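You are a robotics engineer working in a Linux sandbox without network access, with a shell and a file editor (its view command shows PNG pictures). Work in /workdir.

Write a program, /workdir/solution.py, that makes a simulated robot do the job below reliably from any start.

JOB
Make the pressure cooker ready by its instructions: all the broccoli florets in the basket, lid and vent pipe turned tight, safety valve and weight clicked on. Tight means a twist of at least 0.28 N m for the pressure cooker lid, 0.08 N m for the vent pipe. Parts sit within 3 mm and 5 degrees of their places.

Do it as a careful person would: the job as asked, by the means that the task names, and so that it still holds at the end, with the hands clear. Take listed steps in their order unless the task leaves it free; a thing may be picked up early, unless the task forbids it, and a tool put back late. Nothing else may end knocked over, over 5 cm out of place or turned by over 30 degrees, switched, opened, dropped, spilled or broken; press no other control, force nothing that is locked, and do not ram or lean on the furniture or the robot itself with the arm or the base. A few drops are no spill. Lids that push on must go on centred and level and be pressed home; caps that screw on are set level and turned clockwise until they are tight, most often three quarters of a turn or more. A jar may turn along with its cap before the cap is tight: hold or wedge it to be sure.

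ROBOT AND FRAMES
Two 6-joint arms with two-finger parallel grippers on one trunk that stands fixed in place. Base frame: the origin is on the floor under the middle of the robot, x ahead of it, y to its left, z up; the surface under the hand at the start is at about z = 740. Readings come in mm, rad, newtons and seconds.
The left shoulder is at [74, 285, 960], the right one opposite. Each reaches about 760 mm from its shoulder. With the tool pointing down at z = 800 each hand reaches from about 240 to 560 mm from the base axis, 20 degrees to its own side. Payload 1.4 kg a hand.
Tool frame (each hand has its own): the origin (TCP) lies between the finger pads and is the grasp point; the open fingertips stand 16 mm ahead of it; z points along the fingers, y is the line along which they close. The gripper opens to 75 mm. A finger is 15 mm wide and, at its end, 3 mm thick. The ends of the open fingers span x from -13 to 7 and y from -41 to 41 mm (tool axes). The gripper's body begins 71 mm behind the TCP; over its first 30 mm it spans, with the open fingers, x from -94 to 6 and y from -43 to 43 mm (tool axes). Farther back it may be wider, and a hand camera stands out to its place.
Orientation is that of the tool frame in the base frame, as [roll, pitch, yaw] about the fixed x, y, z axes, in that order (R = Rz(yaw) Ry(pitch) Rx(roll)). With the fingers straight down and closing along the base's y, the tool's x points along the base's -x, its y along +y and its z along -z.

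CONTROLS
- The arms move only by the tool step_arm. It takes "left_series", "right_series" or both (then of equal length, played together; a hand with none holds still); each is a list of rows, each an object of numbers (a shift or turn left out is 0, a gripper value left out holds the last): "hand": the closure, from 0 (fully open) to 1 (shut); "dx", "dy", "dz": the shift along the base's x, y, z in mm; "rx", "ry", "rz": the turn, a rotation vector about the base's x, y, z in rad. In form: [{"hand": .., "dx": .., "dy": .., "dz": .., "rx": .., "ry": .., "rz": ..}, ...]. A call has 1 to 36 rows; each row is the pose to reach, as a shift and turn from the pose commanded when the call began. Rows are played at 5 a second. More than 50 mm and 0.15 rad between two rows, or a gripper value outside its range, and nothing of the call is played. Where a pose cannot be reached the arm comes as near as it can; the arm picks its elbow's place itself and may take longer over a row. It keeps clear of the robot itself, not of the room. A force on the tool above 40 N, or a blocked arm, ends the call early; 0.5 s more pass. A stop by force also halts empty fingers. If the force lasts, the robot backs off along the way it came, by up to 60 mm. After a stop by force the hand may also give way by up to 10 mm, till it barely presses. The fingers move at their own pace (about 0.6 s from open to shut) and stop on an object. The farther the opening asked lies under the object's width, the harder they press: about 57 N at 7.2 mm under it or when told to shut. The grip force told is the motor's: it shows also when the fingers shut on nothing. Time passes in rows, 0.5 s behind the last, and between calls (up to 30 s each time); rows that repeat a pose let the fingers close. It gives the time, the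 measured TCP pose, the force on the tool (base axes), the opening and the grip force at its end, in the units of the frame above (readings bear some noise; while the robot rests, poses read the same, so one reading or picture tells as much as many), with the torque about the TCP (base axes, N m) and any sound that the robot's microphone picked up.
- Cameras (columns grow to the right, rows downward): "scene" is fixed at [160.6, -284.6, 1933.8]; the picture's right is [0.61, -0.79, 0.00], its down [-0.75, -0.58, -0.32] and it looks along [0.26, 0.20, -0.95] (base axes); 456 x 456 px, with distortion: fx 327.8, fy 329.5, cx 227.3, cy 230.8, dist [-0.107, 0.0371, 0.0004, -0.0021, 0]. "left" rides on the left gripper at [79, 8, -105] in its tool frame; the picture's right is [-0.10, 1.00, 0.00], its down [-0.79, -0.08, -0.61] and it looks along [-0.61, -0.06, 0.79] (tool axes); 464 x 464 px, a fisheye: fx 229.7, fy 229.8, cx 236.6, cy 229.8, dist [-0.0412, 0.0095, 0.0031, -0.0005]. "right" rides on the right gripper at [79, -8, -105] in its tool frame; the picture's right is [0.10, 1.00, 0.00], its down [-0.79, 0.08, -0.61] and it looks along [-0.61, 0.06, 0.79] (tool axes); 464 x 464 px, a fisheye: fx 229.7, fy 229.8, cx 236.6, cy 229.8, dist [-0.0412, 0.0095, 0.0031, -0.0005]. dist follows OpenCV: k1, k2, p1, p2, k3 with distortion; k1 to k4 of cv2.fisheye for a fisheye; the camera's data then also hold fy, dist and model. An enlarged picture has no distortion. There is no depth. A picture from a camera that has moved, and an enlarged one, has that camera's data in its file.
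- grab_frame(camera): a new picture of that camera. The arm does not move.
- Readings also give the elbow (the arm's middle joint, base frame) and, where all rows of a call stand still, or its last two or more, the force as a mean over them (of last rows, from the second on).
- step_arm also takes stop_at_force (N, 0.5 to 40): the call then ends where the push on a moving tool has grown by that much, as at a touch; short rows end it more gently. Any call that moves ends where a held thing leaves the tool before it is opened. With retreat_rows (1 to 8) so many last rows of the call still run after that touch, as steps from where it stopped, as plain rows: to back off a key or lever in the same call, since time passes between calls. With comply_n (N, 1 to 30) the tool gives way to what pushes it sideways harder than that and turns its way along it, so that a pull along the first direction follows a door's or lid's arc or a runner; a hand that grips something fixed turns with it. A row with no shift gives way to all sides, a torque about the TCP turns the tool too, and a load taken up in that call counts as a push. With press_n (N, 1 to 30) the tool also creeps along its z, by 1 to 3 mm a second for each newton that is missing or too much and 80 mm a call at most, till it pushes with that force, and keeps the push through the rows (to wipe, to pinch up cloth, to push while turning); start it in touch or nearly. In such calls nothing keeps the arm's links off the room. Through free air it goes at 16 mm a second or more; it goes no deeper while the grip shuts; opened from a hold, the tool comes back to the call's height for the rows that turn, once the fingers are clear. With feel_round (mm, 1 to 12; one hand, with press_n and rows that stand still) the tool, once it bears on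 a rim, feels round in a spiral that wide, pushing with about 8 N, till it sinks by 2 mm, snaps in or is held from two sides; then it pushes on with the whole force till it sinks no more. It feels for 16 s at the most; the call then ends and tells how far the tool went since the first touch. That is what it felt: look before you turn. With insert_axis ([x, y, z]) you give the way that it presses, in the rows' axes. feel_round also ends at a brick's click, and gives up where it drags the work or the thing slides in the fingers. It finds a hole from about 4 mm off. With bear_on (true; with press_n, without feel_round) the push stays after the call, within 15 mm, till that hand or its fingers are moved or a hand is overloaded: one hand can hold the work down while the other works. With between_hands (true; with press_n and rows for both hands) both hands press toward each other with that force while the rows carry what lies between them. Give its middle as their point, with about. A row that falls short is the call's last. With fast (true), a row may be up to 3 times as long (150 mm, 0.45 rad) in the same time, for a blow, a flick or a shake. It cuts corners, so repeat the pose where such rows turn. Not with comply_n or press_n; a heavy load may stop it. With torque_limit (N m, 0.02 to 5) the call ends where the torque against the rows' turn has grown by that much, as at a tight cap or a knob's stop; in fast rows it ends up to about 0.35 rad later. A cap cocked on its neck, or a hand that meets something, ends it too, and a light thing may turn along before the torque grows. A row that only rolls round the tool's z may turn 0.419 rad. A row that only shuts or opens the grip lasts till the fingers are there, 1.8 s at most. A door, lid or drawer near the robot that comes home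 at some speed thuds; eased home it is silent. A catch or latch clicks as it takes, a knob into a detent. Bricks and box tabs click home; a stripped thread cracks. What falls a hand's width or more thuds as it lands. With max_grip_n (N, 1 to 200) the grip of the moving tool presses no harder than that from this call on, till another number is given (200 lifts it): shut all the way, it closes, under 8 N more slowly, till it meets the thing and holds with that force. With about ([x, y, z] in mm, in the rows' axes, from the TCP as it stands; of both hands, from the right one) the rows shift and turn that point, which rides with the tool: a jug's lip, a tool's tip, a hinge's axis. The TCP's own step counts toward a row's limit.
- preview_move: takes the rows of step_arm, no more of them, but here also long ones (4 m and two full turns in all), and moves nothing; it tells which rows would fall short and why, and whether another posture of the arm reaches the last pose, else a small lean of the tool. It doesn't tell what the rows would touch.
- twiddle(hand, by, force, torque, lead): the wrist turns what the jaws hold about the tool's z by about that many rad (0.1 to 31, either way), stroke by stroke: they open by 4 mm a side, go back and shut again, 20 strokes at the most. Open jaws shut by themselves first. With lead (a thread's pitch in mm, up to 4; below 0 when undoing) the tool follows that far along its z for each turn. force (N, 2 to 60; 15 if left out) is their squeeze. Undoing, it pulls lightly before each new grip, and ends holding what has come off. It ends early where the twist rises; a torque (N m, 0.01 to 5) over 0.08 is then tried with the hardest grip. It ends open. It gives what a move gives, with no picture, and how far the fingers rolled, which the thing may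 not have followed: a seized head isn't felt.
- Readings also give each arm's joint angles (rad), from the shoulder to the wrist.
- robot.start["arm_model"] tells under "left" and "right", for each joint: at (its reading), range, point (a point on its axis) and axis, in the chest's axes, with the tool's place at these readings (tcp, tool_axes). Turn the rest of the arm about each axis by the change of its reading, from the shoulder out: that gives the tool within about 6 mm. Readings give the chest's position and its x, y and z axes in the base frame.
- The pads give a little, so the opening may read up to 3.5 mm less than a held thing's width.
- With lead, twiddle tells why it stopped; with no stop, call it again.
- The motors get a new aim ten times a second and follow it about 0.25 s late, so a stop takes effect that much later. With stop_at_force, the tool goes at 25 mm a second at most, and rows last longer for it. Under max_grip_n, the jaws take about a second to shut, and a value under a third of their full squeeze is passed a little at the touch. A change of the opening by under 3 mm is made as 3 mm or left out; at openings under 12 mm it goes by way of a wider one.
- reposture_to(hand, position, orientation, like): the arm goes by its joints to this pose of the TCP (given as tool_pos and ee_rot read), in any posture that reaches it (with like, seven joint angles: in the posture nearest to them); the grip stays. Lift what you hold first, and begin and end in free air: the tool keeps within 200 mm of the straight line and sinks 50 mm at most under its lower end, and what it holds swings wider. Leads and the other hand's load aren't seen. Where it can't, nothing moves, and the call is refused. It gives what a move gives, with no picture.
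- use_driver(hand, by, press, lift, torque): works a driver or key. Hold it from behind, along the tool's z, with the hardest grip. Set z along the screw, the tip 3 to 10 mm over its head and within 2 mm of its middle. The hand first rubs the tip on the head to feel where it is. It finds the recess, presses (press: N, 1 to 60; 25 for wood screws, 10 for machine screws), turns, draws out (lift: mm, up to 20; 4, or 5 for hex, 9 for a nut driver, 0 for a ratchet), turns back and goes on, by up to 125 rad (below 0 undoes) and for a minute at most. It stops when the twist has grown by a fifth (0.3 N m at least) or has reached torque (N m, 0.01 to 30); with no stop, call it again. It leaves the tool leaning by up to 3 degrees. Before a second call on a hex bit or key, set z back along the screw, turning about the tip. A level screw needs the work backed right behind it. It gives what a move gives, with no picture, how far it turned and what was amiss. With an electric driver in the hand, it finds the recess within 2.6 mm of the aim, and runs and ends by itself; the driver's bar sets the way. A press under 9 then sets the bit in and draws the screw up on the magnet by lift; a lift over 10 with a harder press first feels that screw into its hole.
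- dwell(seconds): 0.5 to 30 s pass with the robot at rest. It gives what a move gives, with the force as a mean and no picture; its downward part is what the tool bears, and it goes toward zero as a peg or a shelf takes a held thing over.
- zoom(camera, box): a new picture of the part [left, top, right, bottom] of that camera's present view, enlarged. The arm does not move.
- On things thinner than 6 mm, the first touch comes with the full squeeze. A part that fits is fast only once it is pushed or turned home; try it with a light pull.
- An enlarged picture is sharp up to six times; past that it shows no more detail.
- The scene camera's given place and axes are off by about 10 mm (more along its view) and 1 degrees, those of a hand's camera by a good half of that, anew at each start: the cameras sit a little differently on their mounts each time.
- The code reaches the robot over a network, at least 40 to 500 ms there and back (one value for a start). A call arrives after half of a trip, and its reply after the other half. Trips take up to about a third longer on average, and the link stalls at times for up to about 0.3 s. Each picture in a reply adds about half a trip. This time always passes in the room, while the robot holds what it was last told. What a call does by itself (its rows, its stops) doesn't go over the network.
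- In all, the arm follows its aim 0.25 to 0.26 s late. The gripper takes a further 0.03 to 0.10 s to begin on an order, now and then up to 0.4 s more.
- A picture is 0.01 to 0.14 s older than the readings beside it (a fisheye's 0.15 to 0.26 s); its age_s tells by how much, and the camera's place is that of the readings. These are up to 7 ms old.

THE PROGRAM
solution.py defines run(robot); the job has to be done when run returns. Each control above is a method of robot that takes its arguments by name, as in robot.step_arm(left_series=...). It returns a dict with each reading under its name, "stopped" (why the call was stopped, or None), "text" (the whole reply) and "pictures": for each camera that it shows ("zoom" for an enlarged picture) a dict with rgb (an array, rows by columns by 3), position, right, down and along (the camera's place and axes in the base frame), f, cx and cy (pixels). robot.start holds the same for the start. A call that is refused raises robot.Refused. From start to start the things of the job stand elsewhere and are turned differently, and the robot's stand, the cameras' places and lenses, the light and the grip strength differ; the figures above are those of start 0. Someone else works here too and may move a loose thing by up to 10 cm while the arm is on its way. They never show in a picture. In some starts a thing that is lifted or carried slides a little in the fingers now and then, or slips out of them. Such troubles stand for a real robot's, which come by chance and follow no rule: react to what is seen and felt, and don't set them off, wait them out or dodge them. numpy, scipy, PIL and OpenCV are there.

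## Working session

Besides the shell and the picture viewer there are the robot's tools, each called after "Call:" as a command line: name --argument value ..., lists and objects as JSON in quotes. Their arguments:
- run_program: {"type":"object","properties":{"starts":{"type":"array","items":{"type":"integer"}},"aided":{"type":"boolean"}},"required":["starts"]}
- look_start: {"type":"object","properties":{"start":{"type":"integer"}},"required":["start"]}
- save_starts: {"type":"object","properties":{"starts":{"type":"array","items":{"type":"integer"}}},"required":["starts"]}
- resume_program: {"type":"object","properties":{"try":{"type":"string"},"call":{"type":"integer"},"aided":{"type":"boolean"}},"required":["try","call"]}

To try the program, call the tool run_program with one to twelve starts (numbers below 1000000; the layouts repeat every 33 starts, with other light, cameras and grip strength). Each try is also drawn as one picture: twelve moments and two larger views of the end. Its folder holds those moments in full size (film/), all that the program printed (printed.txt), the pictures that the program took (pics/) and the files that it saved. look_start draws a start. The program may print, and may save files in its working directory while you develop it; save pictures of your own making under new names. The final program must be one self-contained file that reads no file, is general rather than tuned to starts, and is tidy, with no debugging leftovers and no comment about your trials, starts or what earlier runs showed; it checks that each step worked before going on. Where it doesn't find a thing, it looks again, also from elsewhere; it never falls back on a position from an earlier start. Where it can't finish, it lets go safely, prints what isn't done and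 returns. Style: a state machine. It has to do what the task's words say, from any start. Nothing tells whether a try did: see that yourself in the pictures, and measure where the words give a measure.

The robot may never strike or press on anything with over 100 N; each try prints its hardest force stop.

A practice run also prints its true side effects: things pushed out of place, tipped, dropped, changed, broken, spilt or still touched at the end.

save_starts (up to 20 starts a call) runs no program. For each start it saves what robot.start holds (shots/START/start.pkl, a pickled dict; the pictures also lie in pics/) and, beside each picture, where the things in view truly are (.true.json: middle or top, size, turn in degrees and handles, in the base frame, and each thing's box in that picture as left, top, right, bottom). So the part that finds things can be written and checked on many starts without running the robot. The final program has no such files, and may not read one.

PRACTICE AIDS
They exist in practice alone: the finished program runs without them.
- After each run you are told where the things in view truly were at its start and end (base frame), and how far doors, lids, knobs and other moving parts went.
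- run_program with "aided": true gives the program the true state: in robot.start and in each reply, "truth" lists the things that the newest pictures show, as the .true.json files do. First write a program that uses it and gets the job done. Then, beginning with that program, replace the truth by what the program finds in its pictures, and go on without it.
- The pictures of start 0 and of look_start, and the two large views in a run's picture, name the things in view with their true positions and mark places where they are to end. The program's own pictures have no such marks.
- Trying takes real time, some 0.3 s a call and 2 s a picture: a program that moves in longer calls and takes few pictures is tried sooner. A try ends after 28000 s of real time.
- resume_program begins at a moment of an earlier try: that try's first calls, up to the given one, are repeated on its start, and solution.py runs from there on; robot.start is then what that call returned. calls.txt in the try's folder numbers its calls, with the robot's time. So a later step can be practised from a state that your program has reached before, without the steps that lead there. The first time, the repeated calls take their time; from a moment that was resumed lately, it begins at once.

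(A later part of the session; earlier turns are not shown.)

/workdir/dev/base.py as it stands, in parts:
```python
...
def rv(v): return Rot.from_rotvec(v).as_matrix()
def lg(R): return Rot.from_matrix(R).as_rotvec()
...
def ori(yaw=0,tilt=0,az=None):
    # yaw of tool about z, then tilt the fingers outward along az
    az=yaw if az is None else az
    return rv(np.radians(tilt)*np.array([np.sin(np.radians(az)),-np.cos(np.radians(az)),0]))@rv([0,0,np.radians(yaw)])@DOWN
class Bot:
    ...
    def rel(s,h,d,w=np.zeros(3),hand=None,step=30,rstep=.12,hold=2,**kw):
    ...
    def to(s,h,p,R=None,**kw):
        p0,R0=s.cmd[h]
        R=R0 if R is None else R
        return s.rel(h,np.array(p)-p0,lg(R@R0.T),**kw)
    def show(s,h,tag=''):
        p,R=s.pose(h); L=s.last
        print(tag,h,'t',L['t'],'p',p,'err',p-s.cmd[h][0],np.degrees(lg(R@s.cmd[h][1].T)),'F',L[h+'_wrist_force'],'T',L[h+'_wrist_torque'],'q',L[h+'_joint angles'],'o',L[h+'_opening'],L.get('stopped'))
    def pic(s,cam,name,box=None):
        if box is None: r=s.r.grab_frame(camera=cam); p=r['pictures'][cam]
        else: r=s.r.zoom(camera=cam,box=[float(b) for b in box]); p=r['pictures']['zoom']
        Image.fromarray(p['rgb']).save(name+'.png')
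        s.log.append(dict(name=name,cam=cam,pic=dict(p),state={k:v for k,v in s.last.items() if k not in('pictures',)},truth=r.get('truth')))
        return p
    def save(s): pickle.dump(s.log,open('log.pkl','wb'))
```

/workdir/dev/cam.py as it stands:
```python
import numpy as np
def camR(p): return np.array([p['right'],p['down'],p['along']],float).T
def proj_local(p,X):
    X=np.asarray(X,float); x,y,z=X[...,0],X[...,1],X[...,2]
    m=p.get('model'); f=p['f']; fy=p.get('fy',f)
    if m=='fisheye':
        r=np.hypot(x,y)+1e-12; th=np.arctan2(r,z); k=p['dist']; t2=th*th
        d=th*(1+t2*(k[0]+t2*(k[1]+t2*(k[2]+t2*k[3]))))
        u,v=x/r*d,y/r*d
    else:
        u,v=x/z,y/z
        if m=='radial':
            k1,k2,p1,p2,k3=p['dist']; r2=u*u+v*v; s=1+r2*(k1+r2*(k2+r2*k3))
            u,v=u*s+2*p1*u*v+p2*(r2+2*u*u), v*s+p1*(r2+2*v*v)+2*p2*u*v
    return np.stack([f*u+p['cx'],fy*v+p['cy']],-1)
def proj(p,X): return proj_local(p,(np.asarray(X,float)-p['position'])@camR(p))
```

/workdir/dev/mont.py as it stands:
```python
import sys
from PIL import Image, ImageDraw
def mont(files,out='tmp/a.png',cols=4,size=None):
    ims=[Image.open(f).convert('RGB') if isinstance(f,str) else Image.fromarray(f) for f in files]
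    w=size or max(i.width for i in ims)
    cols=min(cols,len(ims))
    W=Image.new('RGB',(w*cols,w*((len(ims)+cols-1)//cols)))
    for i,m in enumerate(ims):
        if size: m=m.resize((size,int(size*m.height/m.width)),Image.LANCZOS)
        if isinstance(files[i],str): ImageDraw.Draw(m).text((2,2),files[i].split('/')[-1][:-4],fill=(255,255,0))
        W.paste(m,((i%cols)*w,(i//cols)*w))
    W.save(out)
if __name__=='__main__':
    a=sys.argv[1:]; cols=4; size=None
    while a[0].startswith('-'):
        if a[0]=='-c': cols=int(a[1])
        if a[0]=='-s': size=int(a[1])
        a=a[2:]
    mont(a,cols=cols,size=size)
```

View /workdir/tmp/a.png

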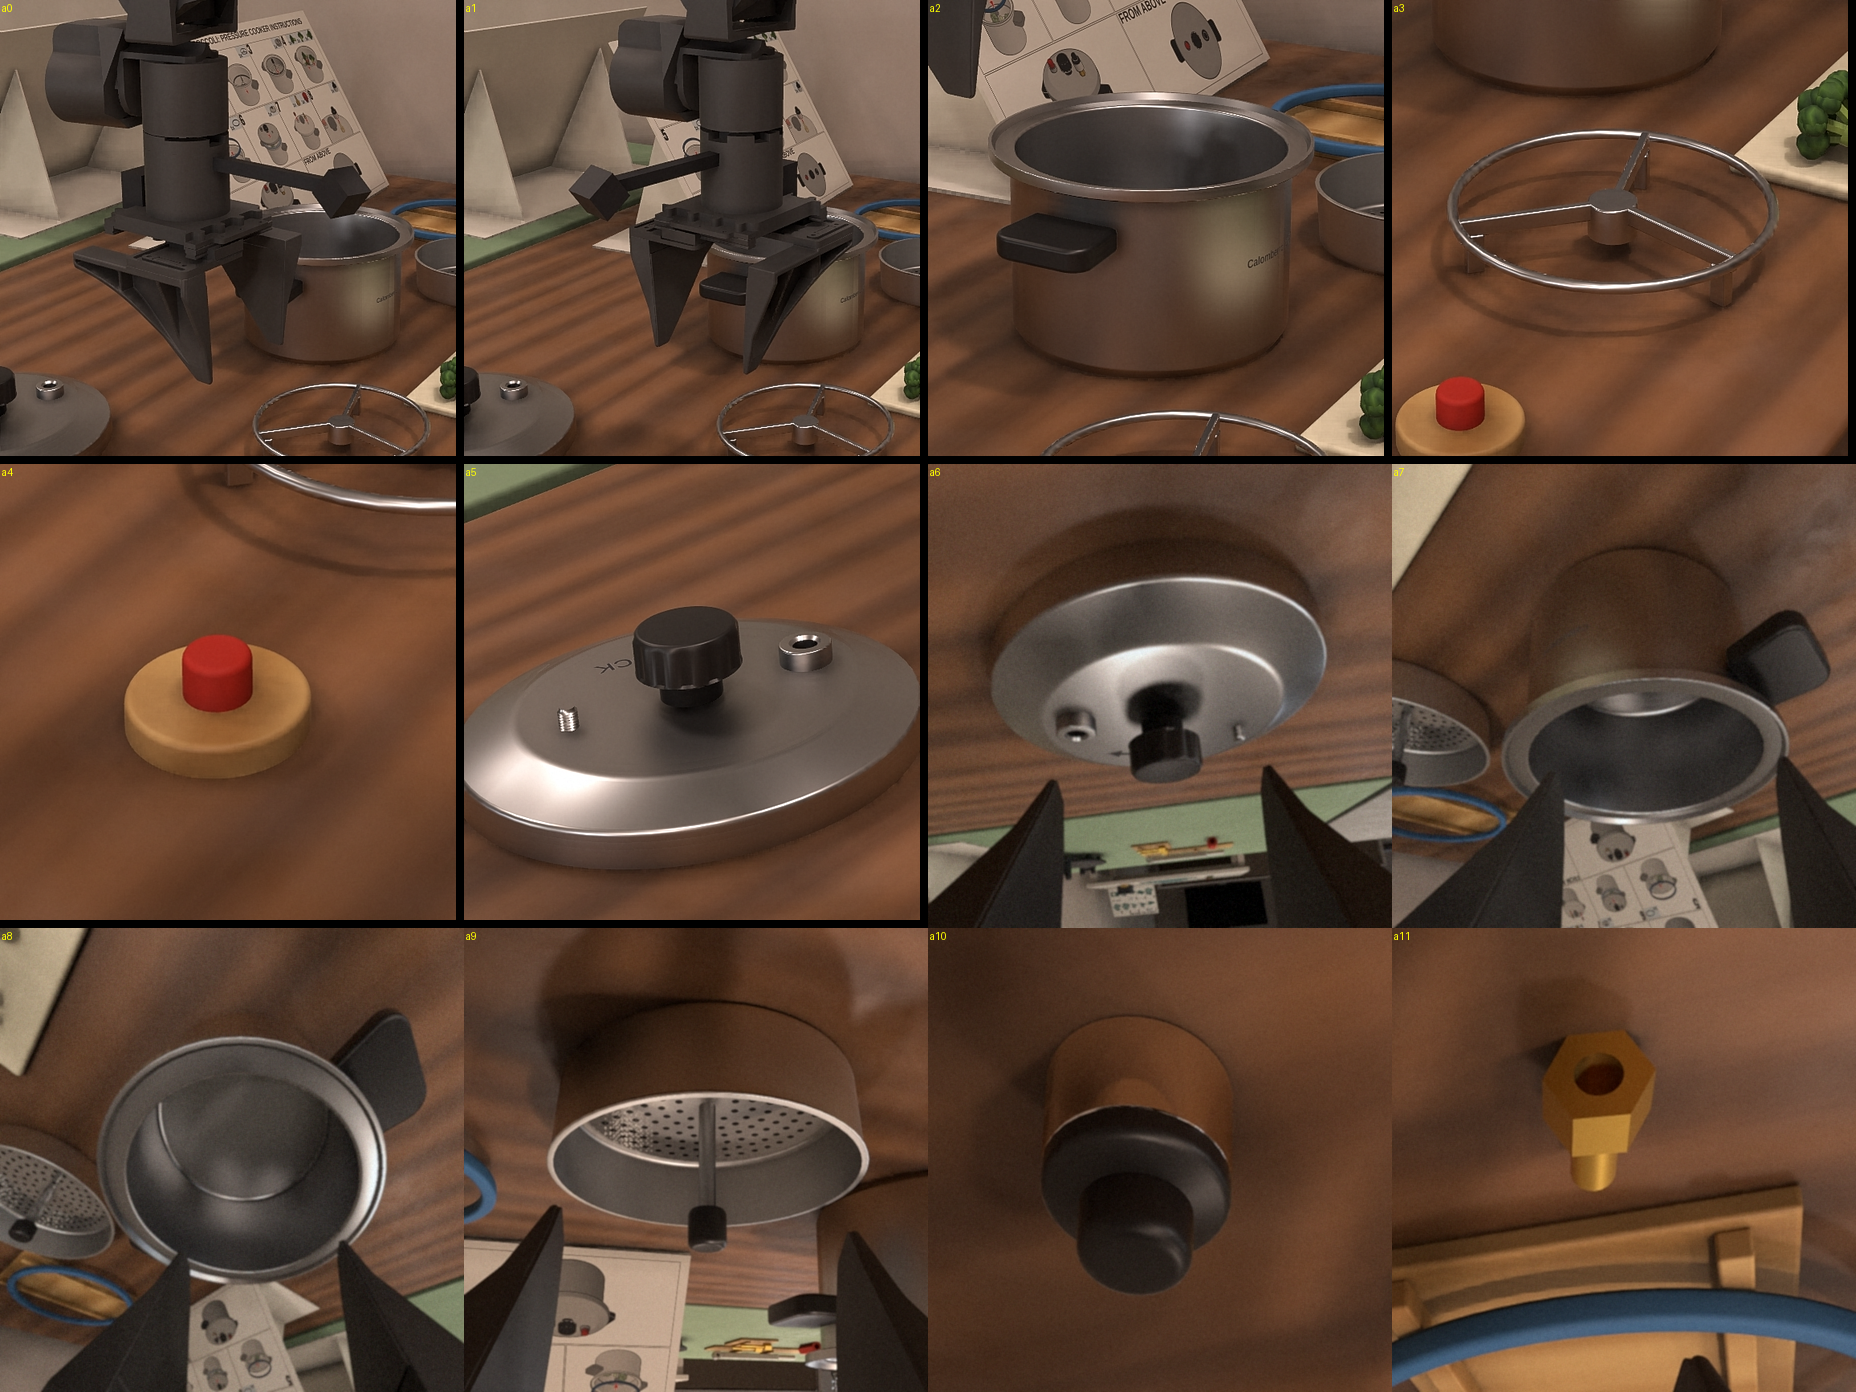

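```bash
cd /workdir
cat > dev/prof.py <<'EOF'
import sys; sys.path.insert(0,'dev')
from base import *; from cam import *; from mont import mont
from scipy.optimize import minimize
from scipy import ndimage as ndi
def grads(p,sig=1.0):
    g=np.log(p['rgb'].astype(np.float32)+12); g=cv2.GaussianBlur(g,(0,0),sig)
    return cv2.Sobel(g,cv2.CV_32F,1,0)/8, cv2.Sobel(g,cv2.CV_32F,0,1)/8
def samp(im,u):
    u=u.astype(np.float32); return cv2.remap(im,u[...,0],u[...,1],cv2.INTER_LINEAR)
A=np.linspace(0,2*np.pi,180,endpoint=False)
def score(p,G,c,R,rz):
    rz=np.atleast_2d(rz)
    X=np.stack([rz[:,:1]*np.cos(A),rz[:,:1]*np.sin(A),rz[:,1:]+0*A],-1)@R.T+c
    u=proj(p,X); t=np.roll(u,1,1)-np.roll(u,-1,1); t/=np.linalg.norm(t,axis=-1,keepdims=True)+1e-9
    g=samp(G[0],u)*t[...,1:]-samp(G[1],u)*t[...,:1]
    return np.sqrt(np.minimum(np.linalg.norm(g,axis=-1),.3)).mean(1)
def draw(p,c,R,rzs,S=2,step=2):
    im=cv2.resize(p['rgb'],None,fx=S,fy=S,interpolation=cv2.INTER_CUBIC)
    im=(255*(im/255.)**.7).astype(np.uint8)
    for r,z,*o in rzs:
        o=np.array((o+[0,0])[:2]+[0])
        for u in proj(p,(np.c_[r*np.cos(A),r*np.sin(A),z+0*A][::step]+o)@R.T+c):
            cv2.circle(im,tuple(int(round(v)) for v in (u+.5)*S-.5),1,(0,255,0),-1)
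    return im
def rays(p,uv):
    uv=np.asarray(uv,float); d=np.stack([(uv[...,0]-p['cx'])/p['f'],(uv[...,1]-p['cy'])/p['f'],1+0*uv[...,0]],-1)@camR(p).T
    return d/np.linalg.norm(d,axis=-1,keepdims=True)
def locate(p,c,rzs,rng=25,tilt=False):
    c=np.array(c,float); Rc=camR(p); best=None
    G=grads(p,2.0); d=np.linalg.norm(c-p['position']); st=d/p['f']*2
    for i in np.arange(-rng,rng,st):
        for j in np.arange(-rng,rng,st):
            cc=c+Rc@[i,j,0]; s=score(p,G,cc,np.eye(3),rzs).mean()
            if best is None or s>best[0]: best=(s,cc)
    x=np.r_[best[1],0,0]
    for sig in (2,1):
        G=grads(p,sig)
        f=lambda x:-score(p,G,x[:3],rv([x[3]*.01*tilt,x[4]*.01*tilt,0]),rzs).mean()
        x=minimize(f,x,method='Nelder-Mead',options=dict(initial_simplex=x+np.r_[np.zeros((1,5)),np.eye(5)*st],maxiter=1500)).x
    return x[:3],rv([x[3]*.01*tilt,x[4]*.01*tilt,0])
def peaks(p,c,R,rr,zz,n=12,st=.25):
    G=grads(p,.8); r=np.arange(*rr,st); z=np.arange(*zz,st)
    S=np.array([score(p,G,c,R,np.c_[r,0*r+k]) for k in z])
    m=(S==ndi.maximum_filter(S,7)); i,j=np.nonzero(m); o=np.argsort(-S[i,j])[:n]
    return [(float(r[j[k]]),float(z[i[k]]),round(float(S[i[k],j[k]]),3)) for k in o]
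EOF
cat > tmp/t.py <<'EOF'
import sys; sys.path.insert(0,'dev')
from prof import *
L=pickle.load(open('runs/004_start8/log.pkl','rb')); P={e['name']:e['pic'] for e in L}
out=[]
for n,c,rz,rr,zz,t in [('a2',(520,10,740),[(92,113.5)],(70,96),(-3,120),0),('a8',(520,10,740),[(92,113.5)],(60,96),(-3,120),1),('a3',(389,207,740),[(72.5,23),(68.5,23)],(5,76),(0,30),0),('a9',(431,-194,740),[(73,38),(70.5,38)],(4,76),(-3,80),1)]:
    p=P[n]; cc,R=locate(p,c,np.array(rz,float),tilt=t); pk=peaks(p,cc,R,rr,zz,8); print(n,cc-c,np.degrees(lg(R)),pk)
    out.append(draw(p,cc,R,[k[:2] for k in pk[:6]],step=3))
mont(out,cols=2)
EOF
python3 tmp/t.py
```

```text
a2 [ 7.997 -9.472 -6.327] [0. 0. 0.] [(77.25, 109.25, 0.487), (92.0, 113.5, 0.433), (81.25, 111.75, 0.365), (92.25, 108.0, 0.351), (85.0, 105.25, 0.315), (85.25, 110.75, 0.312), (95.0, 112.25, 0.3), (88.75, 109.5, 0.275)]
a8 [-7.452  1.496 -3.885] [1.02  0.453 0.   ] [(92.0, 113.75, 0.434), (92.25, 118.75, 0.428), (93.75, 118.0, 0.408), (90.5, 103.5, 0.391), (88.5, 105.0, 0.382), (81.25, 111.0, 0.371), (95.75, 118.25, 0.355), (71.25, 20.25, 0.349)]
a3 [1.129 5.154 0.99 ] [0. 0. 0.] [(68.5, 23.0, 0.462), (68.75, 25.25, 0.454), (67.25, 24.25, 0.449), (70.25, 24.25, 0.445), (11.0, 25.5, 0.394), (33.75, 1.25, 0.322), (15.0, 13.0, 0.314), (8.25, 0.0, 0.311)]
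a9 [-0.456  6.638 -2.035] [-0.285 -1.222  0.   ] [(4.0, 65.0, 0.38), (6.5, 67.0, 0.364), (6.0, 50.0, 0.363), (65.0, 32.5, 0.358), (9.25, -1.25, 0.358), (6.0, 65.75, 0.357), (33.75, 11.25, 0.354), (8.5, -2.25, 0.354)]
```

View /workdir/tmp/a.png

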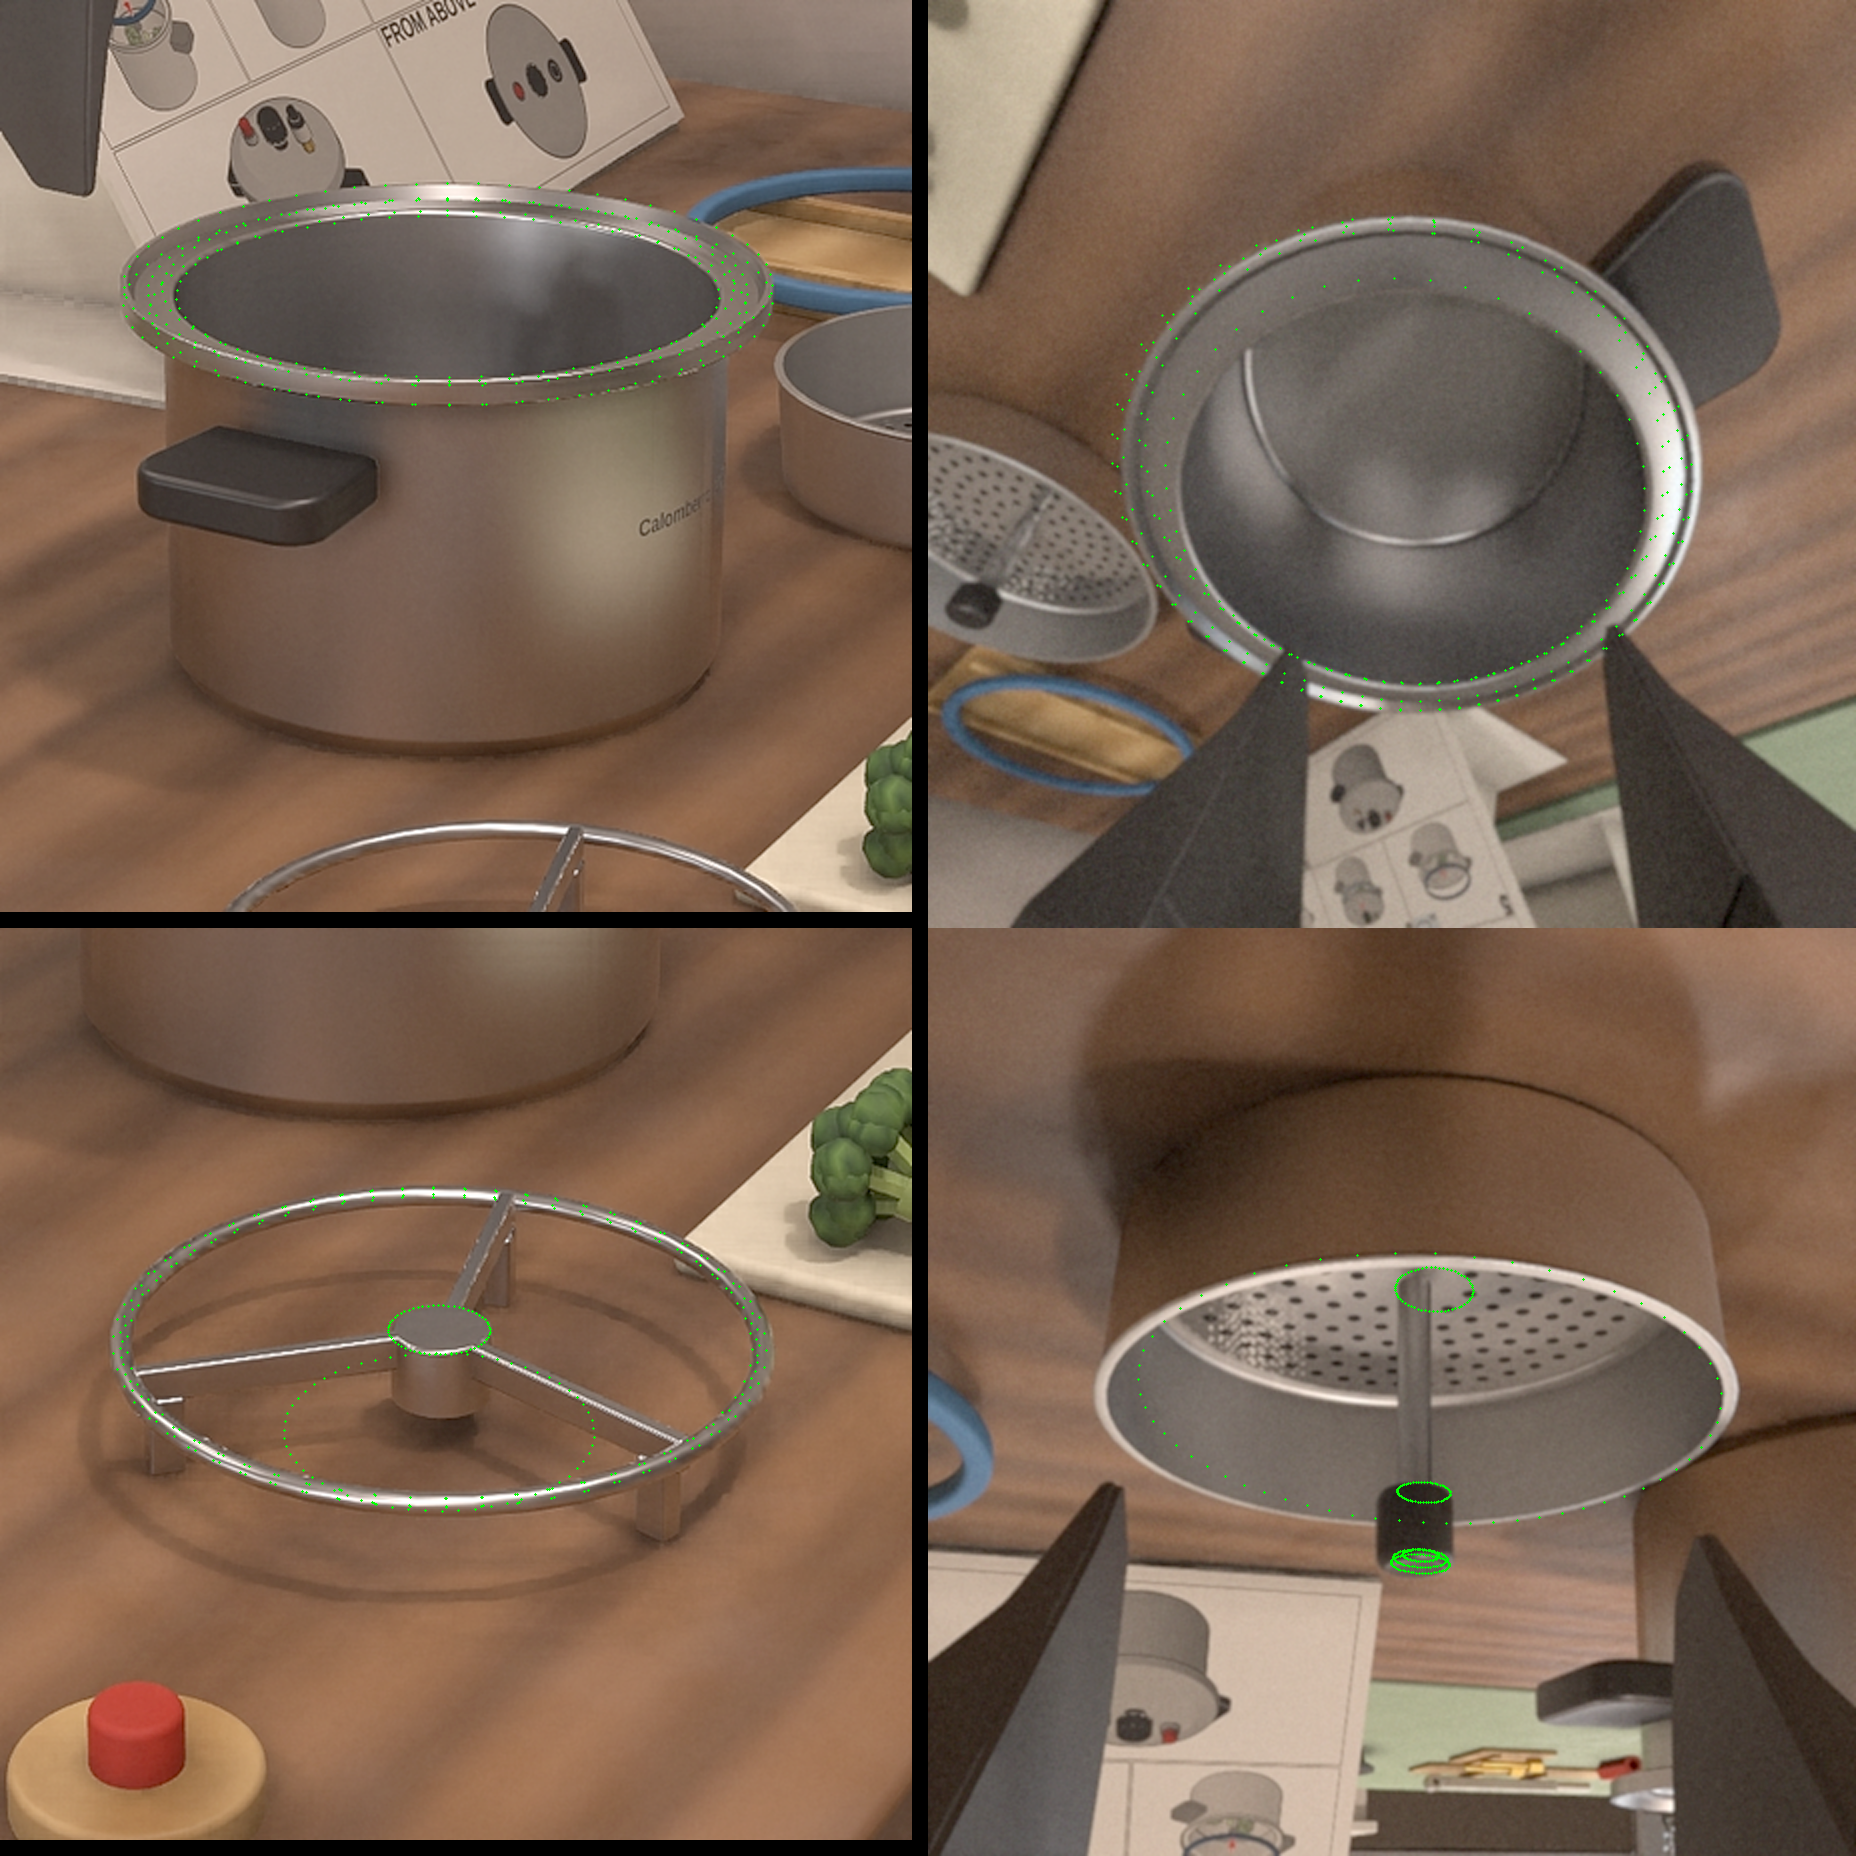

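```bash
cd /workdir; cat >> dev/base.py <<'EOF'
def truth(b,name,cam='scene'):
    r=b.r.grab_frame(camera=cam)
    return [(t['centre'],t['yaw'],t['tilt']) for t in r['truth'] if name in t['name']]
EOF
cat > dev/e3.py <<'EOF'
def run(robot):
    b=Bot(robot)
    b.to('left',[448,55,900],ori(58),hand=.4); b.show('left'); b.pic('left','a0')
    b.to('left',[448,55,848],step=10); b.show('left'); b.pic('left','a1')
    b.rel('left',[0,0,0],hand=1,hold=4); b.show('left'); print(truth(b,'pot'))
    print(b.last['left_mean force'])
    b.rel('left',[0,0,30],step=5,hold=4); b.show('left'); print(truth(b,'pot')); b.pic('scene','a2',[120,150,320,350])
    print(b.last['left_mean force'])
    b.rel('left',[0,0,30],step=5,hold=4); b.show('left'); print(truth(b,'pot')); b.pic('scene','a3',[120,150,320,350])
    print(b.last['left_mean force'])
    b.rel('left',[0,0,-58],step=5,hold=4); b.show('left'); print(truth(b,'pot'))
    b.rel('left',[30,140,0],step=8); b.show('left'); print(truth(b,'pot'))
    b.rel('left',[0,0,0],hand=.4,hold=3)
    b.rel('left',[0,0,100]); print(truth(b,'pot'))
    b.save()
EOF
cat dev/base.py dev/cam.py dev/e3.py > solution.py
```

```text
(no output)
```

Call:
run_program --starts '[8]' --aided true

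```text
start 8: the program ran to its end; ended at 25 s after 19 calls; force stops 0; side effects: none; picture: runs/005_start8/film.png
truly, at the start (base frame, mm): pressure cooker pot middle [520.0, 10.0, 797.0], turned -90.0 degrees; steamer trivet middle [389.0, 207.0, 752.0], turned -74.0 degrees; steamer basket middle [431.0, -194.0, 777.0], turned -88.0 degrees; broccoli floret middle [330.0, 85.0, 768.0], turned -90.0 degrees; broccoli floret middle [329.0, 0.0, 769.0], turned 171.0 degrees; broccoli floret middle [330.0, -65.0, 768.0], turned -90.0 degrees; sealing ring middle [537.0, -376.0, 759.0], turned -93.0 degrees; pressure cooker lid middle [646.0, 339.0, 769.0], turned 67.0 degrees; safety valve middle [371.0, 356.0, 751.0], turned -68.0 degrees; vent pipe middle [395.0, -352.0, 748.0], turned -13.0 degrees; pressure weight middle [321.0, -392.0, 756.0], turned -96.0 degrees; cream prep board middle [335.0, 10.0, 744.0], turned -90.0 degrees; valve holder middle [371.0, 356.0, 744.0], turned -68.0 degrees; long drying board middle [537.0, -376.0, 747.0], turned -93.0 degrees
truly, at the end (base frame, mm): pressure cooker pot middle [541.0, 131.0, 797.0], turned -97.0 degrees; steamer trivet middle [389.0, 207.0, 752.0], turned -74.0 degrees; steamer basket middle [431.0, -194.0, 777.0], turned -88.0 degrees; broccoli floret middle [330.0, 85.0, 768.0], turned -90.0 degrees; broccoli floret middle [329.0, 0.0, 769.0], turned 171.0 degrees; broccoli floret middle [330.0, -65.0, 768.0], turned -90.0 degrees; sealing ring middle [537.0, -376.0, 759.0], turned -93.0 degrees; pressure cooker lid middle [646.0, 339.0, 769.0], turned 67.0 degrees; safety valve middle [371.0, 356.0, 751.0], turned -68.0 degrees; vent pipe middle [395.0, -352.0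, 748.0], turned -13.0 degrees; pressure weight middle [321.0, -392.0, 756.0], turned -96.0 degrees; valve holder middle [371.0, 356.0, 744.0], turned -68.0 degrees; cream prep board middle [335.0, 10.0, 744.0], turned -90.0 degrees; long drying board middle [537.0, -376.0, 747.0], turned -93.0 degrees
 left t 2.7 p [446.6  55.4 900.6] err [-1.4  0.4  0.6] [-0.049  0.138 -0.097] F [-2.4, 1.2, 0.5] T [0.0, 0.02, 0.01] q [0.468, 0.791, 0.0, 1.04, 1.312, 1.571, 1.478] o 45.0 None
 left t 5.1 p [447.6  54.7 849.5] err [-0.4 -0.3  1.5] [-0.115  0.032  0.017] F [0.4, 0.3, 0.6] T [0.02, -0.03, 0.02] q [0.468, 0.824, 0.0, 1.187, 1.133, 1.571, 1.48] o 45.0 None
 left t 7.1 p [449.9  54.  848.9] err [ 1.9 -1.   0.9] [-0.229 -0.37   0.59 ] F [-2.2, 0.7, 0.9] T [-0.09, -0.1, 0.22] q [0.468, 0.824, 0.0, 1.187, 1.126, 1.569, 1.491] o 15.6 None
[([519.0, 10.0, 797.0], -91.0, 0)]
[-1.57, 0.84, 0.37]
 left t 9.7 p [448.1  58.2 870.5] err [ 0.1  3.2 -7.5] [1.25  0.275 0.311] F [1.4, -0.1, -8.6] T [0.17, 0.29, -0.01] q [0.468, 0.815, 0.0, 1.114, 1.229, 1.588, 1.485] o 15.4 None
[([511.0, 17.0, 806.0], -92.0, 7)]
[0.87, -0.23, -9.08]
 left t 12.6 p [450.2  58.1 899.6] err [ 2.2  3.1 -8.4] [ 1.391 -0.152  0.081] F [1.9, -0.8, -9.7] T [0.07, 0.16, -0.04] q [0.468, 0.81, 0.0, 1.007, 1.333, 1.593, 1.482] o 15.6 None
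[([501.0, 23.0, 819.0], -95.0, 19)]
[1.26, -0.32, -8.66]
 left t 16.7 p [445.5  57.2 852.4] err [-2.5  2.2  2.4] [ 0.262  0.417 -0.384] F [-3.8, 2.8, 2.0] T [-0.41, -0.58, 0.07] q [0.466, 0.817, 0.0, 1.183, 1.15, 1.573, 1.471] o 15.2 None
[([513.0, 11.0, 797.0], -93.0, 0)]
 left t 21.4 p [477.7 186.3 851.4] err [-0.3 -8.7  1.4] [-2.21  -0.236 -2.482] F [-2.8, -2.7, -2.3] T [-0.03, -0.39, -0.39] q [0.159, 0.763, 0.0, 1.292, 1.079, 1.532, 1.127] o 15.2 None
[([541.0, 131.0, 797.0], -97.0, 0)]
[([541.0, 131.0, 797.0], -97.0, 0)]
```

```bash
cd /workdir
cat > dev/e4.py <<'EOF'
def run(robot):
    b=Bot(robot); k=0
    for h,p in (('left',[400,200,870]),('right',[400,-200,870])):
        b.to(h,p); b.pic(h,'%s_%02d_first'%(h,k)); k+=1
        for nm,d,w in [('x+',[30,0,0],[0,0,0]),('x-',[-30,0,0],[0,0,0]),('y+',[0,30,0],[0,0,0]),('y-',[0,-30,0],[0,0,0]),('z+',[0,0,30],[0,0,0]),('z-',[0,0,-30],[0,0,0]),
                       ('rx+',[0,0,0],[.15,0,0]),('rx-',[0,0,0],[-.15,0,0]),('ry+',[0,0,0],[0,.15,0]),('ry-',[0,0,0],[0,-.15,0]),('rz+',[0,0,0],[0,0,.15]),('rz-',[0,0,0],[0,0,-.15]),('z+',[0,0,30],[0,0,0])]:
            b.rel(h,d,w,hold=0); b.rel(h,-np.array(d),-np.array(w)); b.pic(h,'%s_%02d_%s'%(h,k,nm)); k+=1
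        for nm,d in [('sy+',[0,2,0])]*3+[('sy-',[0,-2,0])]*3+[('sx+',[2,0,0])]*2+[('sx-',[-2,0,0])]*2:
            b.rel(h,d); b.pic(h,'%s_%02d_%s'%(h,k,nm)); k+=1
        b.to(h,[330,p[1]*2,1000])
    b.save()
EOF
cat dev/base.py dev/cam.py dev/e4.py > solution.py
```

```text
(no output)
```

Call:
run_program --starts '[0,8]'

```text
start 0: the program ran to its end; ended at 104 s after 124 calls; force stops 0; side effects: none; picture: runs/006_start0/film.png
truly, at the start (base frame, mm): pressure cooker pot middle [632.0, 84.0, 797.0], turned -95.0 degrees; steamer trivet middle [430.0, 215.0, 752.0], turned -81.0 degrees; steamer basket middle [385.0, -190.0, 777.0], turned -90.0 degrees; broccoli floret middle [330.0, 85.0, 768.0], turned -90.0 degrees; broccoli floret middle [265.0, -39.0, 759.0], turned -173.0 degrees; broccoli floret middle [359.0, -73.0, 768.0], turned -64.0 degrees; sealing ring middle [502.0, -374.0, 759.0], turned -96.0 degrees; pressure cooker lid middle [571.0, 404.0, 769.0], turned -68.0 degrees; safety valve middle [292.0, 248.0, 750.0], turned 51.0 degrees; vent pipe middle [304.0, -307.0, 748.0], turned -84.0 degrees; pressure weight middle [401.0, -542.0, 756.0], turned -161.0 degrees; cream prep board middle [335.0, 10.0, 744.0], turned -90.0 degrees; long drying board middle [502.0, -374.0, 747.0], turned -96.0 degrees; valve holder middle [360.0, 360.0, 744.0], turned -90.0 degrees
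truly, at the end (base frame, mm): pressure cooker pot middle [632.0, 84.0, 797.0], turned -95.0 degrees; steamer trivet middle [430.0, 215.0, 752.0], turned -81.0 degrees; steamer basket middle [385.0, -190.0, 777.0], turned -90.0 degrees; broccoli floret middle [330.0, 85.0, 768.0], turned -90.0 degrees; broccoli floret middle [265.0, -39.0, 759.0], turned -173.0 degrees; broccoli floret middle [359.0, -73.0, 768.0], turned -64.0 degrees; sealing ring middle [502.0, -374.0, 759.0], turned -96.0 degrees; pressure cooker lid middle [571.0, 404.0, 769.0], turned -68.0 degrees; safety valve middle [292.0, 248.0, 750.0], turned 51.0 degrees; vent pipe middle [304.0, -307.0, 748.0], turned -84.0 degrees; pressure weight middle [401.0, -542.0, 756.0], turned -161.0 degrees; valve holder middle [360.0, 360.0, 744.0], turned -90.0 degrees; long drying board middle [502.0, -374.0, 747.0], turned -96.0 degrees

start 8: the program ran to its end; ended at 100 s after 124 calls; force stops 0; side effects: none; picture: runs/006_start8/film.png
truly, at the start (base frame, mm): pressure cooker pot middle [520.0, 10.0, 797.0], turned -90.0 degrees; steamer trivet middle [389.0, 207.0, 752.0], turned -74.0 degrees; steamer basket middle [431.0, -194.0, 777.0], turned -88.0 degrees; broccoli floret middle [330.0, 85.0, 768.0], turned -90.0 degrees; broccoli floret middle [329.0, 0.0, 769.0], turned 171.0 degrees; broccoli floret middle [330.0, -65.0, 768.0], turned -90.0 degrees; sealing ring middle [537.0, -376.0, 759.0], turned -93.0 degrees; pressure cooker lid middle [646.0, 339.0, 769.0], turned 67.0 degrees; safety valve middle [371.0, 356.0, 751.0], turned -68.0 degrees; vent pipe middle [395.0, -352.0, 748.0], turned -13.0 degrees; pressure weight middle [321.0, -392.0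, 756.0], turned -96.0 degrees; cream prep board middle [335.0, 10.0, 744.0], turned -90.0 degrees; valve holder middle [371.0, 356.0, 744.0], turned -68.0 degrees; long drying board middle [537.0, -376.0, 747.0], turned -93.0 degrees
truly, at the end (base frame, mm): pressure cooker pot middle [520.0, 10.0, 797.0], turned -90.0 degrees; steamer trivet middle [389.0, 207.0, 752.0], turned -74.0 degrees; steamer basket middle [431.0, -194.0, 777.0], turned -88.0 degrees; broccoli floret middle [330.0, 85.0, 768.0], turned -90.0 degrees; broccoli floret middle [329.0, 0.0, 769.0], turned 171.0 degrees; broccoli floret middle [330.0, -65.0, 768.0], turned -90.0 degrees; sealing ring middle [537.0, -376.0, 759.0], turned -93.0 degrees; pressure cooker lid middle [646.0, 339.0, 769.0], turned 67.0 degrees; safety valve middle [371.0, 356.0, 751.0], turned -68.0 degrees; vent pipe middle [395.0, -352.0, 748.0], turned -13.0 degrees; pressure weight middle [321.0, -392.0, 756.0], turned -96.0 degrees; valve holder middle [371.0, 356.0, 744.0], turned -68.0 degrees; long drying board middle [537.0, -376.0, 747.0], turned -93.0 degrees
```

```bash
ls /workdir/runs
```

```text
001_start0
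003_start0
004_start8
005_start8
006_start0
006_start8
```

```bash
cd /workdir; cat >> dev/cam.py <<'EOF'
def rays_local(p,uv):
    uv=np.asarray(uv,float); a=(uv[...,0]-p['cx'])/p['f']; b=(uv[...,1]-p['cy'])/p.get('fy',p['f'])
    if p.get('model')=='fisheye':
        d=np.hypot(a,b)+1e-12; th=d.copy(); k=p['dist']
        for _ in range(8):
            t2=th*th; th=d/(1+t2*(k[0]+t2*(k[1]+t2*(k[2]+t2*k[3]))))
        return np.stack([a/d*np.sin(th),b/d*np.sin(th),np.cos(th)],-1)
    v=np.stack([a,b,1+0*a],-1); return v/np.linalg.norm(v,axis=-1,keepdims=True)
EOF
cat > tmp/t.py <<'EOF'
import sys; sys.path.insert(0,'dev')
from base import *; from cam import *
from scipy.optimize import least_squares
for run in ['006_start0','006_start8']:
  L=pickle.load(open('runs/%s/log.pkl'%run,'rb'))
  for h in ('left','right'):
    E=[e for e in L if e['cam']==h]; p0=E[0]['pic']
    g=lambda p: cv2.cvtColor(p['rgb'],cv2.COLOR_RGB2GRAY)
    m=np.zeros((464,464),np.uint8); cv2.circle(m,(236,230),215,255,-1); cv2.fillPoly(m,[np.array([(170,195),(305,190),(395,290),(395,330),(350,464),(130,464),(90,310)])],0)
    u0=cv2.goodFeaturesToTrack(g(p0),300,.02,5,mask=m)
    d=rays_local(p0,u0[:,0])@camR(p0).T; t=(752-p0['position'][2])/d[:,2]; t=np.where((t<0)|(t>3000),3000,t); X=p0['position']+d*t[:,None]
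    fl=(X[:,0]<255); t=np.where(fl,(0-p0['position'][2])/d[:,2],t); X=p0['position']+d*t[:,None]
    print(run,h,len(X),(t>=3000).sum())
    for e in E[1:]:
        p=e['pic']; u,st,err=cv2.calcOpticalFlowPyrLK(g(p0),g(p),u0,None,winSize=(13,13)); ok=st[:,0]>0
        tcp=np.array(e['state'][h+'_tool_pos'])
        def f(x): return (proj(p,(X[ok]-tcp-x[:3])@rv(x[3:])+tcp)-u[ok,0]).ravel()
        r=least_squares(f,np.zeros(6),loss='cauchy',f_scale=.3,x_scale=[1,1,1,.01,.01,.01])
        print('  %-16s'%e['name'],'dp',np.round(r.x[:3],1),'drot',np.round(np.degrees(r.x[3:]),2),'res %.2f'%np.median(abs(r.fun)))
EOF
python3 tmp/t.py | awk 'NR<=48 || (NR>48 && NR<=62) || (NR>72 && NR<=86)'
```

```text
006_start0 left 157 0
  left_01_x+       dp [ 0.4  0.4 -0.7] drot [0.05 0.04 0.04] res 0.15
  left_02_x-       dp [ 0.1 -1.5 -0.6] drot [ 0.06  0.01 -0.18] res 0.19
  left_03_y+       dp [-0.1 -1.  -0.6] drot [ 0.02 -0.   -0.19] res 0.16
  left_04_y-       dp [ 0.1 -0.1 -0.5] drot [ 0.06  0.1  -0.02] res 0.12
  left_05_z+       dp [ 0.2 -0.1 -0.2] drot [-0.    0.01 -0.02] res 0.25
  left_06_z-       dp [-0.2 -0.1 -0.8] drot [0.05 0.11 0.01] res 0.11
  left_07_rx+      dp [-0.5 -1.3 -0.4] drot [-0.03  0.08 -0.18] res 0.08
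  left_08_rx-      dp [ 0.2 -0.5 -0.5] drot [-0.09  0.01 -0.02] res 0.19
  left_09_ry+      dp [-0.1  0.4 -0.5] drot [-0.1   0.13  0.04] res 0.24
  left_10_ry-      dp [-0.3 -1.4 -0.2] drot [ 0.04  0.02 -0.21] res 0.26
  left_11_rz+      dp [ 0.1 -0.  -0.4] drot [-0.06  0.07  0.05] res 0.11
  left_12_rz-      dp [-0.4 -1.6 -0.2] drot [-0.08  0.09 -0.27] res 0.12
  left_13_z+       dp [-0.1 -1.3 -0.2] drot [-0.08  0.05 -0.24] res 0.13
  left_14_sy+      dp [-0.4 -1.3 -0.3] drot [-0.09  0.06 -0.26] res 0.12
  left_15_sy+      dp [-0.3 -1.4 -0.3] drot [-0.07  0.07 -0.2 ] res 0.15
  left_16_sy+      dp [-0.3 -1.4 -1. ] drot [-0.05  0.03 -0.23] res 0.18
  left_17_sy-      dp [ 0.  -0.1 -0.9] drot [-0.04  0.04 -0.03] res 0.16
  left_18_sy-      dp [ 0.3  0.5 -0.4] drot [-0.05  0.02  0.04] res 0.16
  left_19_sy-      dp [ 0.2  0.3 -0.5] drot [-0.06  0.02  0.05] res 0.15
  left_20_sx+      dp [-0.  -0.3 -0.4] drot [-0.12 -0.    0.01] res 0.14
  left_21_sx+      dp [ 0.5 -0.1 -0.6] drot [-0.08  0.    0.03] res 0.18
  left_22_sx-      dp [ 0.4 -0.3 -0.9] drot [-0.05  0.06  0.03] res 0.16
  left_23_sx-      dp [ 0.2  0.2 -0.5] drot [-0.06  0.11  0.03] res 0.16
006_start0 right 300 2
  right_25_x+      dp [ 0.4  0.2 -0.1] drot [0.   0.1  0.04] res 0.06
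  right_26_x-      dp [-0.6  1.8 -0.1] drot [ 0.05 -0.03  0.33] res 0.11
  right_27_y+      dp [ 0.   0.1 -0.2] drot [0.04 0.12 0.09] res 0.07
  right_28_y-      dp [-0.1  1.1  0. ] drot [0.08 0.09 0.3 ] res 0.07
  right_29_z+      dp [-0.2  1.2 -0.1] drot [0.06 0.12 0.3 ] res 0.09
  right_30_z-      dp [ 0.1  0.8 -0.5] drot [0.05 0.2  0.23] res 0.08
  right_31_rx+     dp [-0.1  0.7  0.1] drot [0.04 0.01 0.17] res 0.19
  right_32_rx-     dp [-0.3  1.  -0.2] drot [-0.03  0.1   0.27] res 0.07
  right_33_ry+     dp [ 0.2  0.1 -0.1] drot [0.07 0.09 0.04] res 0.06
  right_34_ry-     dp [-0.4  1.5 -0.1] drot [-0.03  0.01  0.34] res 0.08
  right_35_rz+     dp [-0.3  1.3 -0.4] drot [0.02 0.12 0.35] res 0.07
  right_36_rz-     dp [ 0.1 -0.1 -0.1] drot [ 0.02 -0.02  0.02] res 0.06
  right_37_z+      dp [-0.1  0.7 -0. ] drot [0.04 0.04 0.11] res 0.09
  right_38_sy+     dp [-0.1  0.1 -0.2] drot [0.04 0.06 0.03] res 0.07
  right_39_sy+     dp [ 0.1 -0.2 -0.1] drot [0.04 0.02 0.06] res 0.09
  right_40_sy+     dp [-0.2 -0.2 -0. ] drot [ 0.03 -0.03  0.06] res 0.10
  right_41_sy-     dp [-0.4  0.6 -0.5] drot [0.02 0.01 0.22] res 0.12
  right_42_sy-     dp [-0.6  1.7 -0.3] drot [0.04 0.06 0.33] res 0.08
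  right_43_sy-     dp [-0.5  1.9 -0. ] drot [0.03 0.1  0.32] res 0.07
  right_44_sx+     dp [-0.4  1.9 -0.1] drot [ 0.04 -0.03  0.34] res 0.08
  right_45_sx+     dp [-0.9  1.8 -0.1] drot [ 0.04 -0.11  0.33] res 0.10
  right_46_sx-     dp [-0.6  1.7 -0.1] drot [0.01 0.05 0.26] res 0.08
  right_47_sx-     dp [-0.4  1.  -0.4] drot [0.01 0.07 0.23] res 0.10
006_start8 left 229 1
  left_01_x+       dp [ 0.3  0.1 -0.4] drot [ 0.06  0.1  -0.01] res 0.14
  left_02_x-       dp [ 0.2 -1.8 -0.2] drot [ 0.01  0.03 -0.22] res 0.33
  left_03_y+       dp [ 0.1 -1.6  0. ] drot [ 0.01  0.04 -0.25] res 0.18
  left_04_y-       dp [ 0.1 -0.5 -0.2] drot [ 0.06  0.13 -0.07] res 0.12
  left_05_z+       dp [ 0.2 -0.9  0.1] drot [ 0.02  0.02 -0.1 ] res 0.25
  left_06_z-       dp [ 0.7 -0.4 -0.7] drot [ 0.06  0.08 -0.04] res 0.29
  left_07_rx+      dp [-0.1 -1.2 -0.4] drot [-0.02  0.13 -0.16] res 0.13
  left_08_rx-      dp [ 0.4 -0.7 -0.1] drot [-0.14 -0.04 -0.09] res 0.21
  left_09_ry+      dp [ 0.3 -0.1 -0.3] drot [-0.06  0.08 -0.  ] res 0.27
  left_10_ry-      dp [ 0.2 -1.8 -0. ] drot [-0.01 -0.01 -0.23] res 0.23
  left_11_rz+      dp [ 0.2 -0.2 -0.3] drot [-0.06  0.04  0.04] res 0.14
  left_12_rz-      dp [ 0.2 -1.8 -0.3] drot [-0.08  0.06 -0.27] res 0.28
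  left_13_z+       dp [ 0.1 -1.7  0.1] drot [-0.08  0.03 -0.3 ] res 0.22
006_start8 right 248 1
  right_25_x+      dp [ 1.  -0.7 -1.1] drot [-0.2   0.16 -0.27] res 0.12
  right_26_x-      dp [-0.2  0.6  0. ] drot [-0.   -0.03  0.01] res 0.07
  right_27_y+      dp [ 0.4 -0.5 -0.5] drot [-0.12  0.07 -0.22] res 0.09
  right_28_y-      dp [ 0.1  0.6 -0.6] drot [-0.   -0.07 -0.04] res 0.22
  right_29_z+      dp [ 0.1 -0.4 -0.1] drot [ 0.06 -0.13 -0.14] res 0.10
  right_30_z-      dp [ 0.3 -0.6 -0.6] drot [-0.08  0.1  -0.2 ] res 0.08
  right_31_rx+     dp [ 0.4 -0.4 -0.2] drot [ 0.02  0.02 -0.19] res 0.07
  right_32_rx-     dp [ 0.1  0.2 -0.4] drot [-0.11  0.07 -0.05] res 0.08
  right_33_ry+     dp [ 0.5 -0.6 -0.8] drot [-0.07  0.07 -0.3 ] res 0.10
  right_34_ry-     dp [-0.   0.7 -0.1] drot [-0.04  0.05  0.  ] res 0.06
  right_35_rz+     dp [-0.3  0.5 -0.4] drot [-0.08  0.07  0.03] res 0.09
  right_36_rz-     dp [ 0.4 -0.8 -0.1] drot [ 0.    0.02 -0.29] res 0.08
  right_37_z+      dp [ 0.1 -0.9 -0.1] drot [ 0.05  0.   -0.28] res 0.09
```

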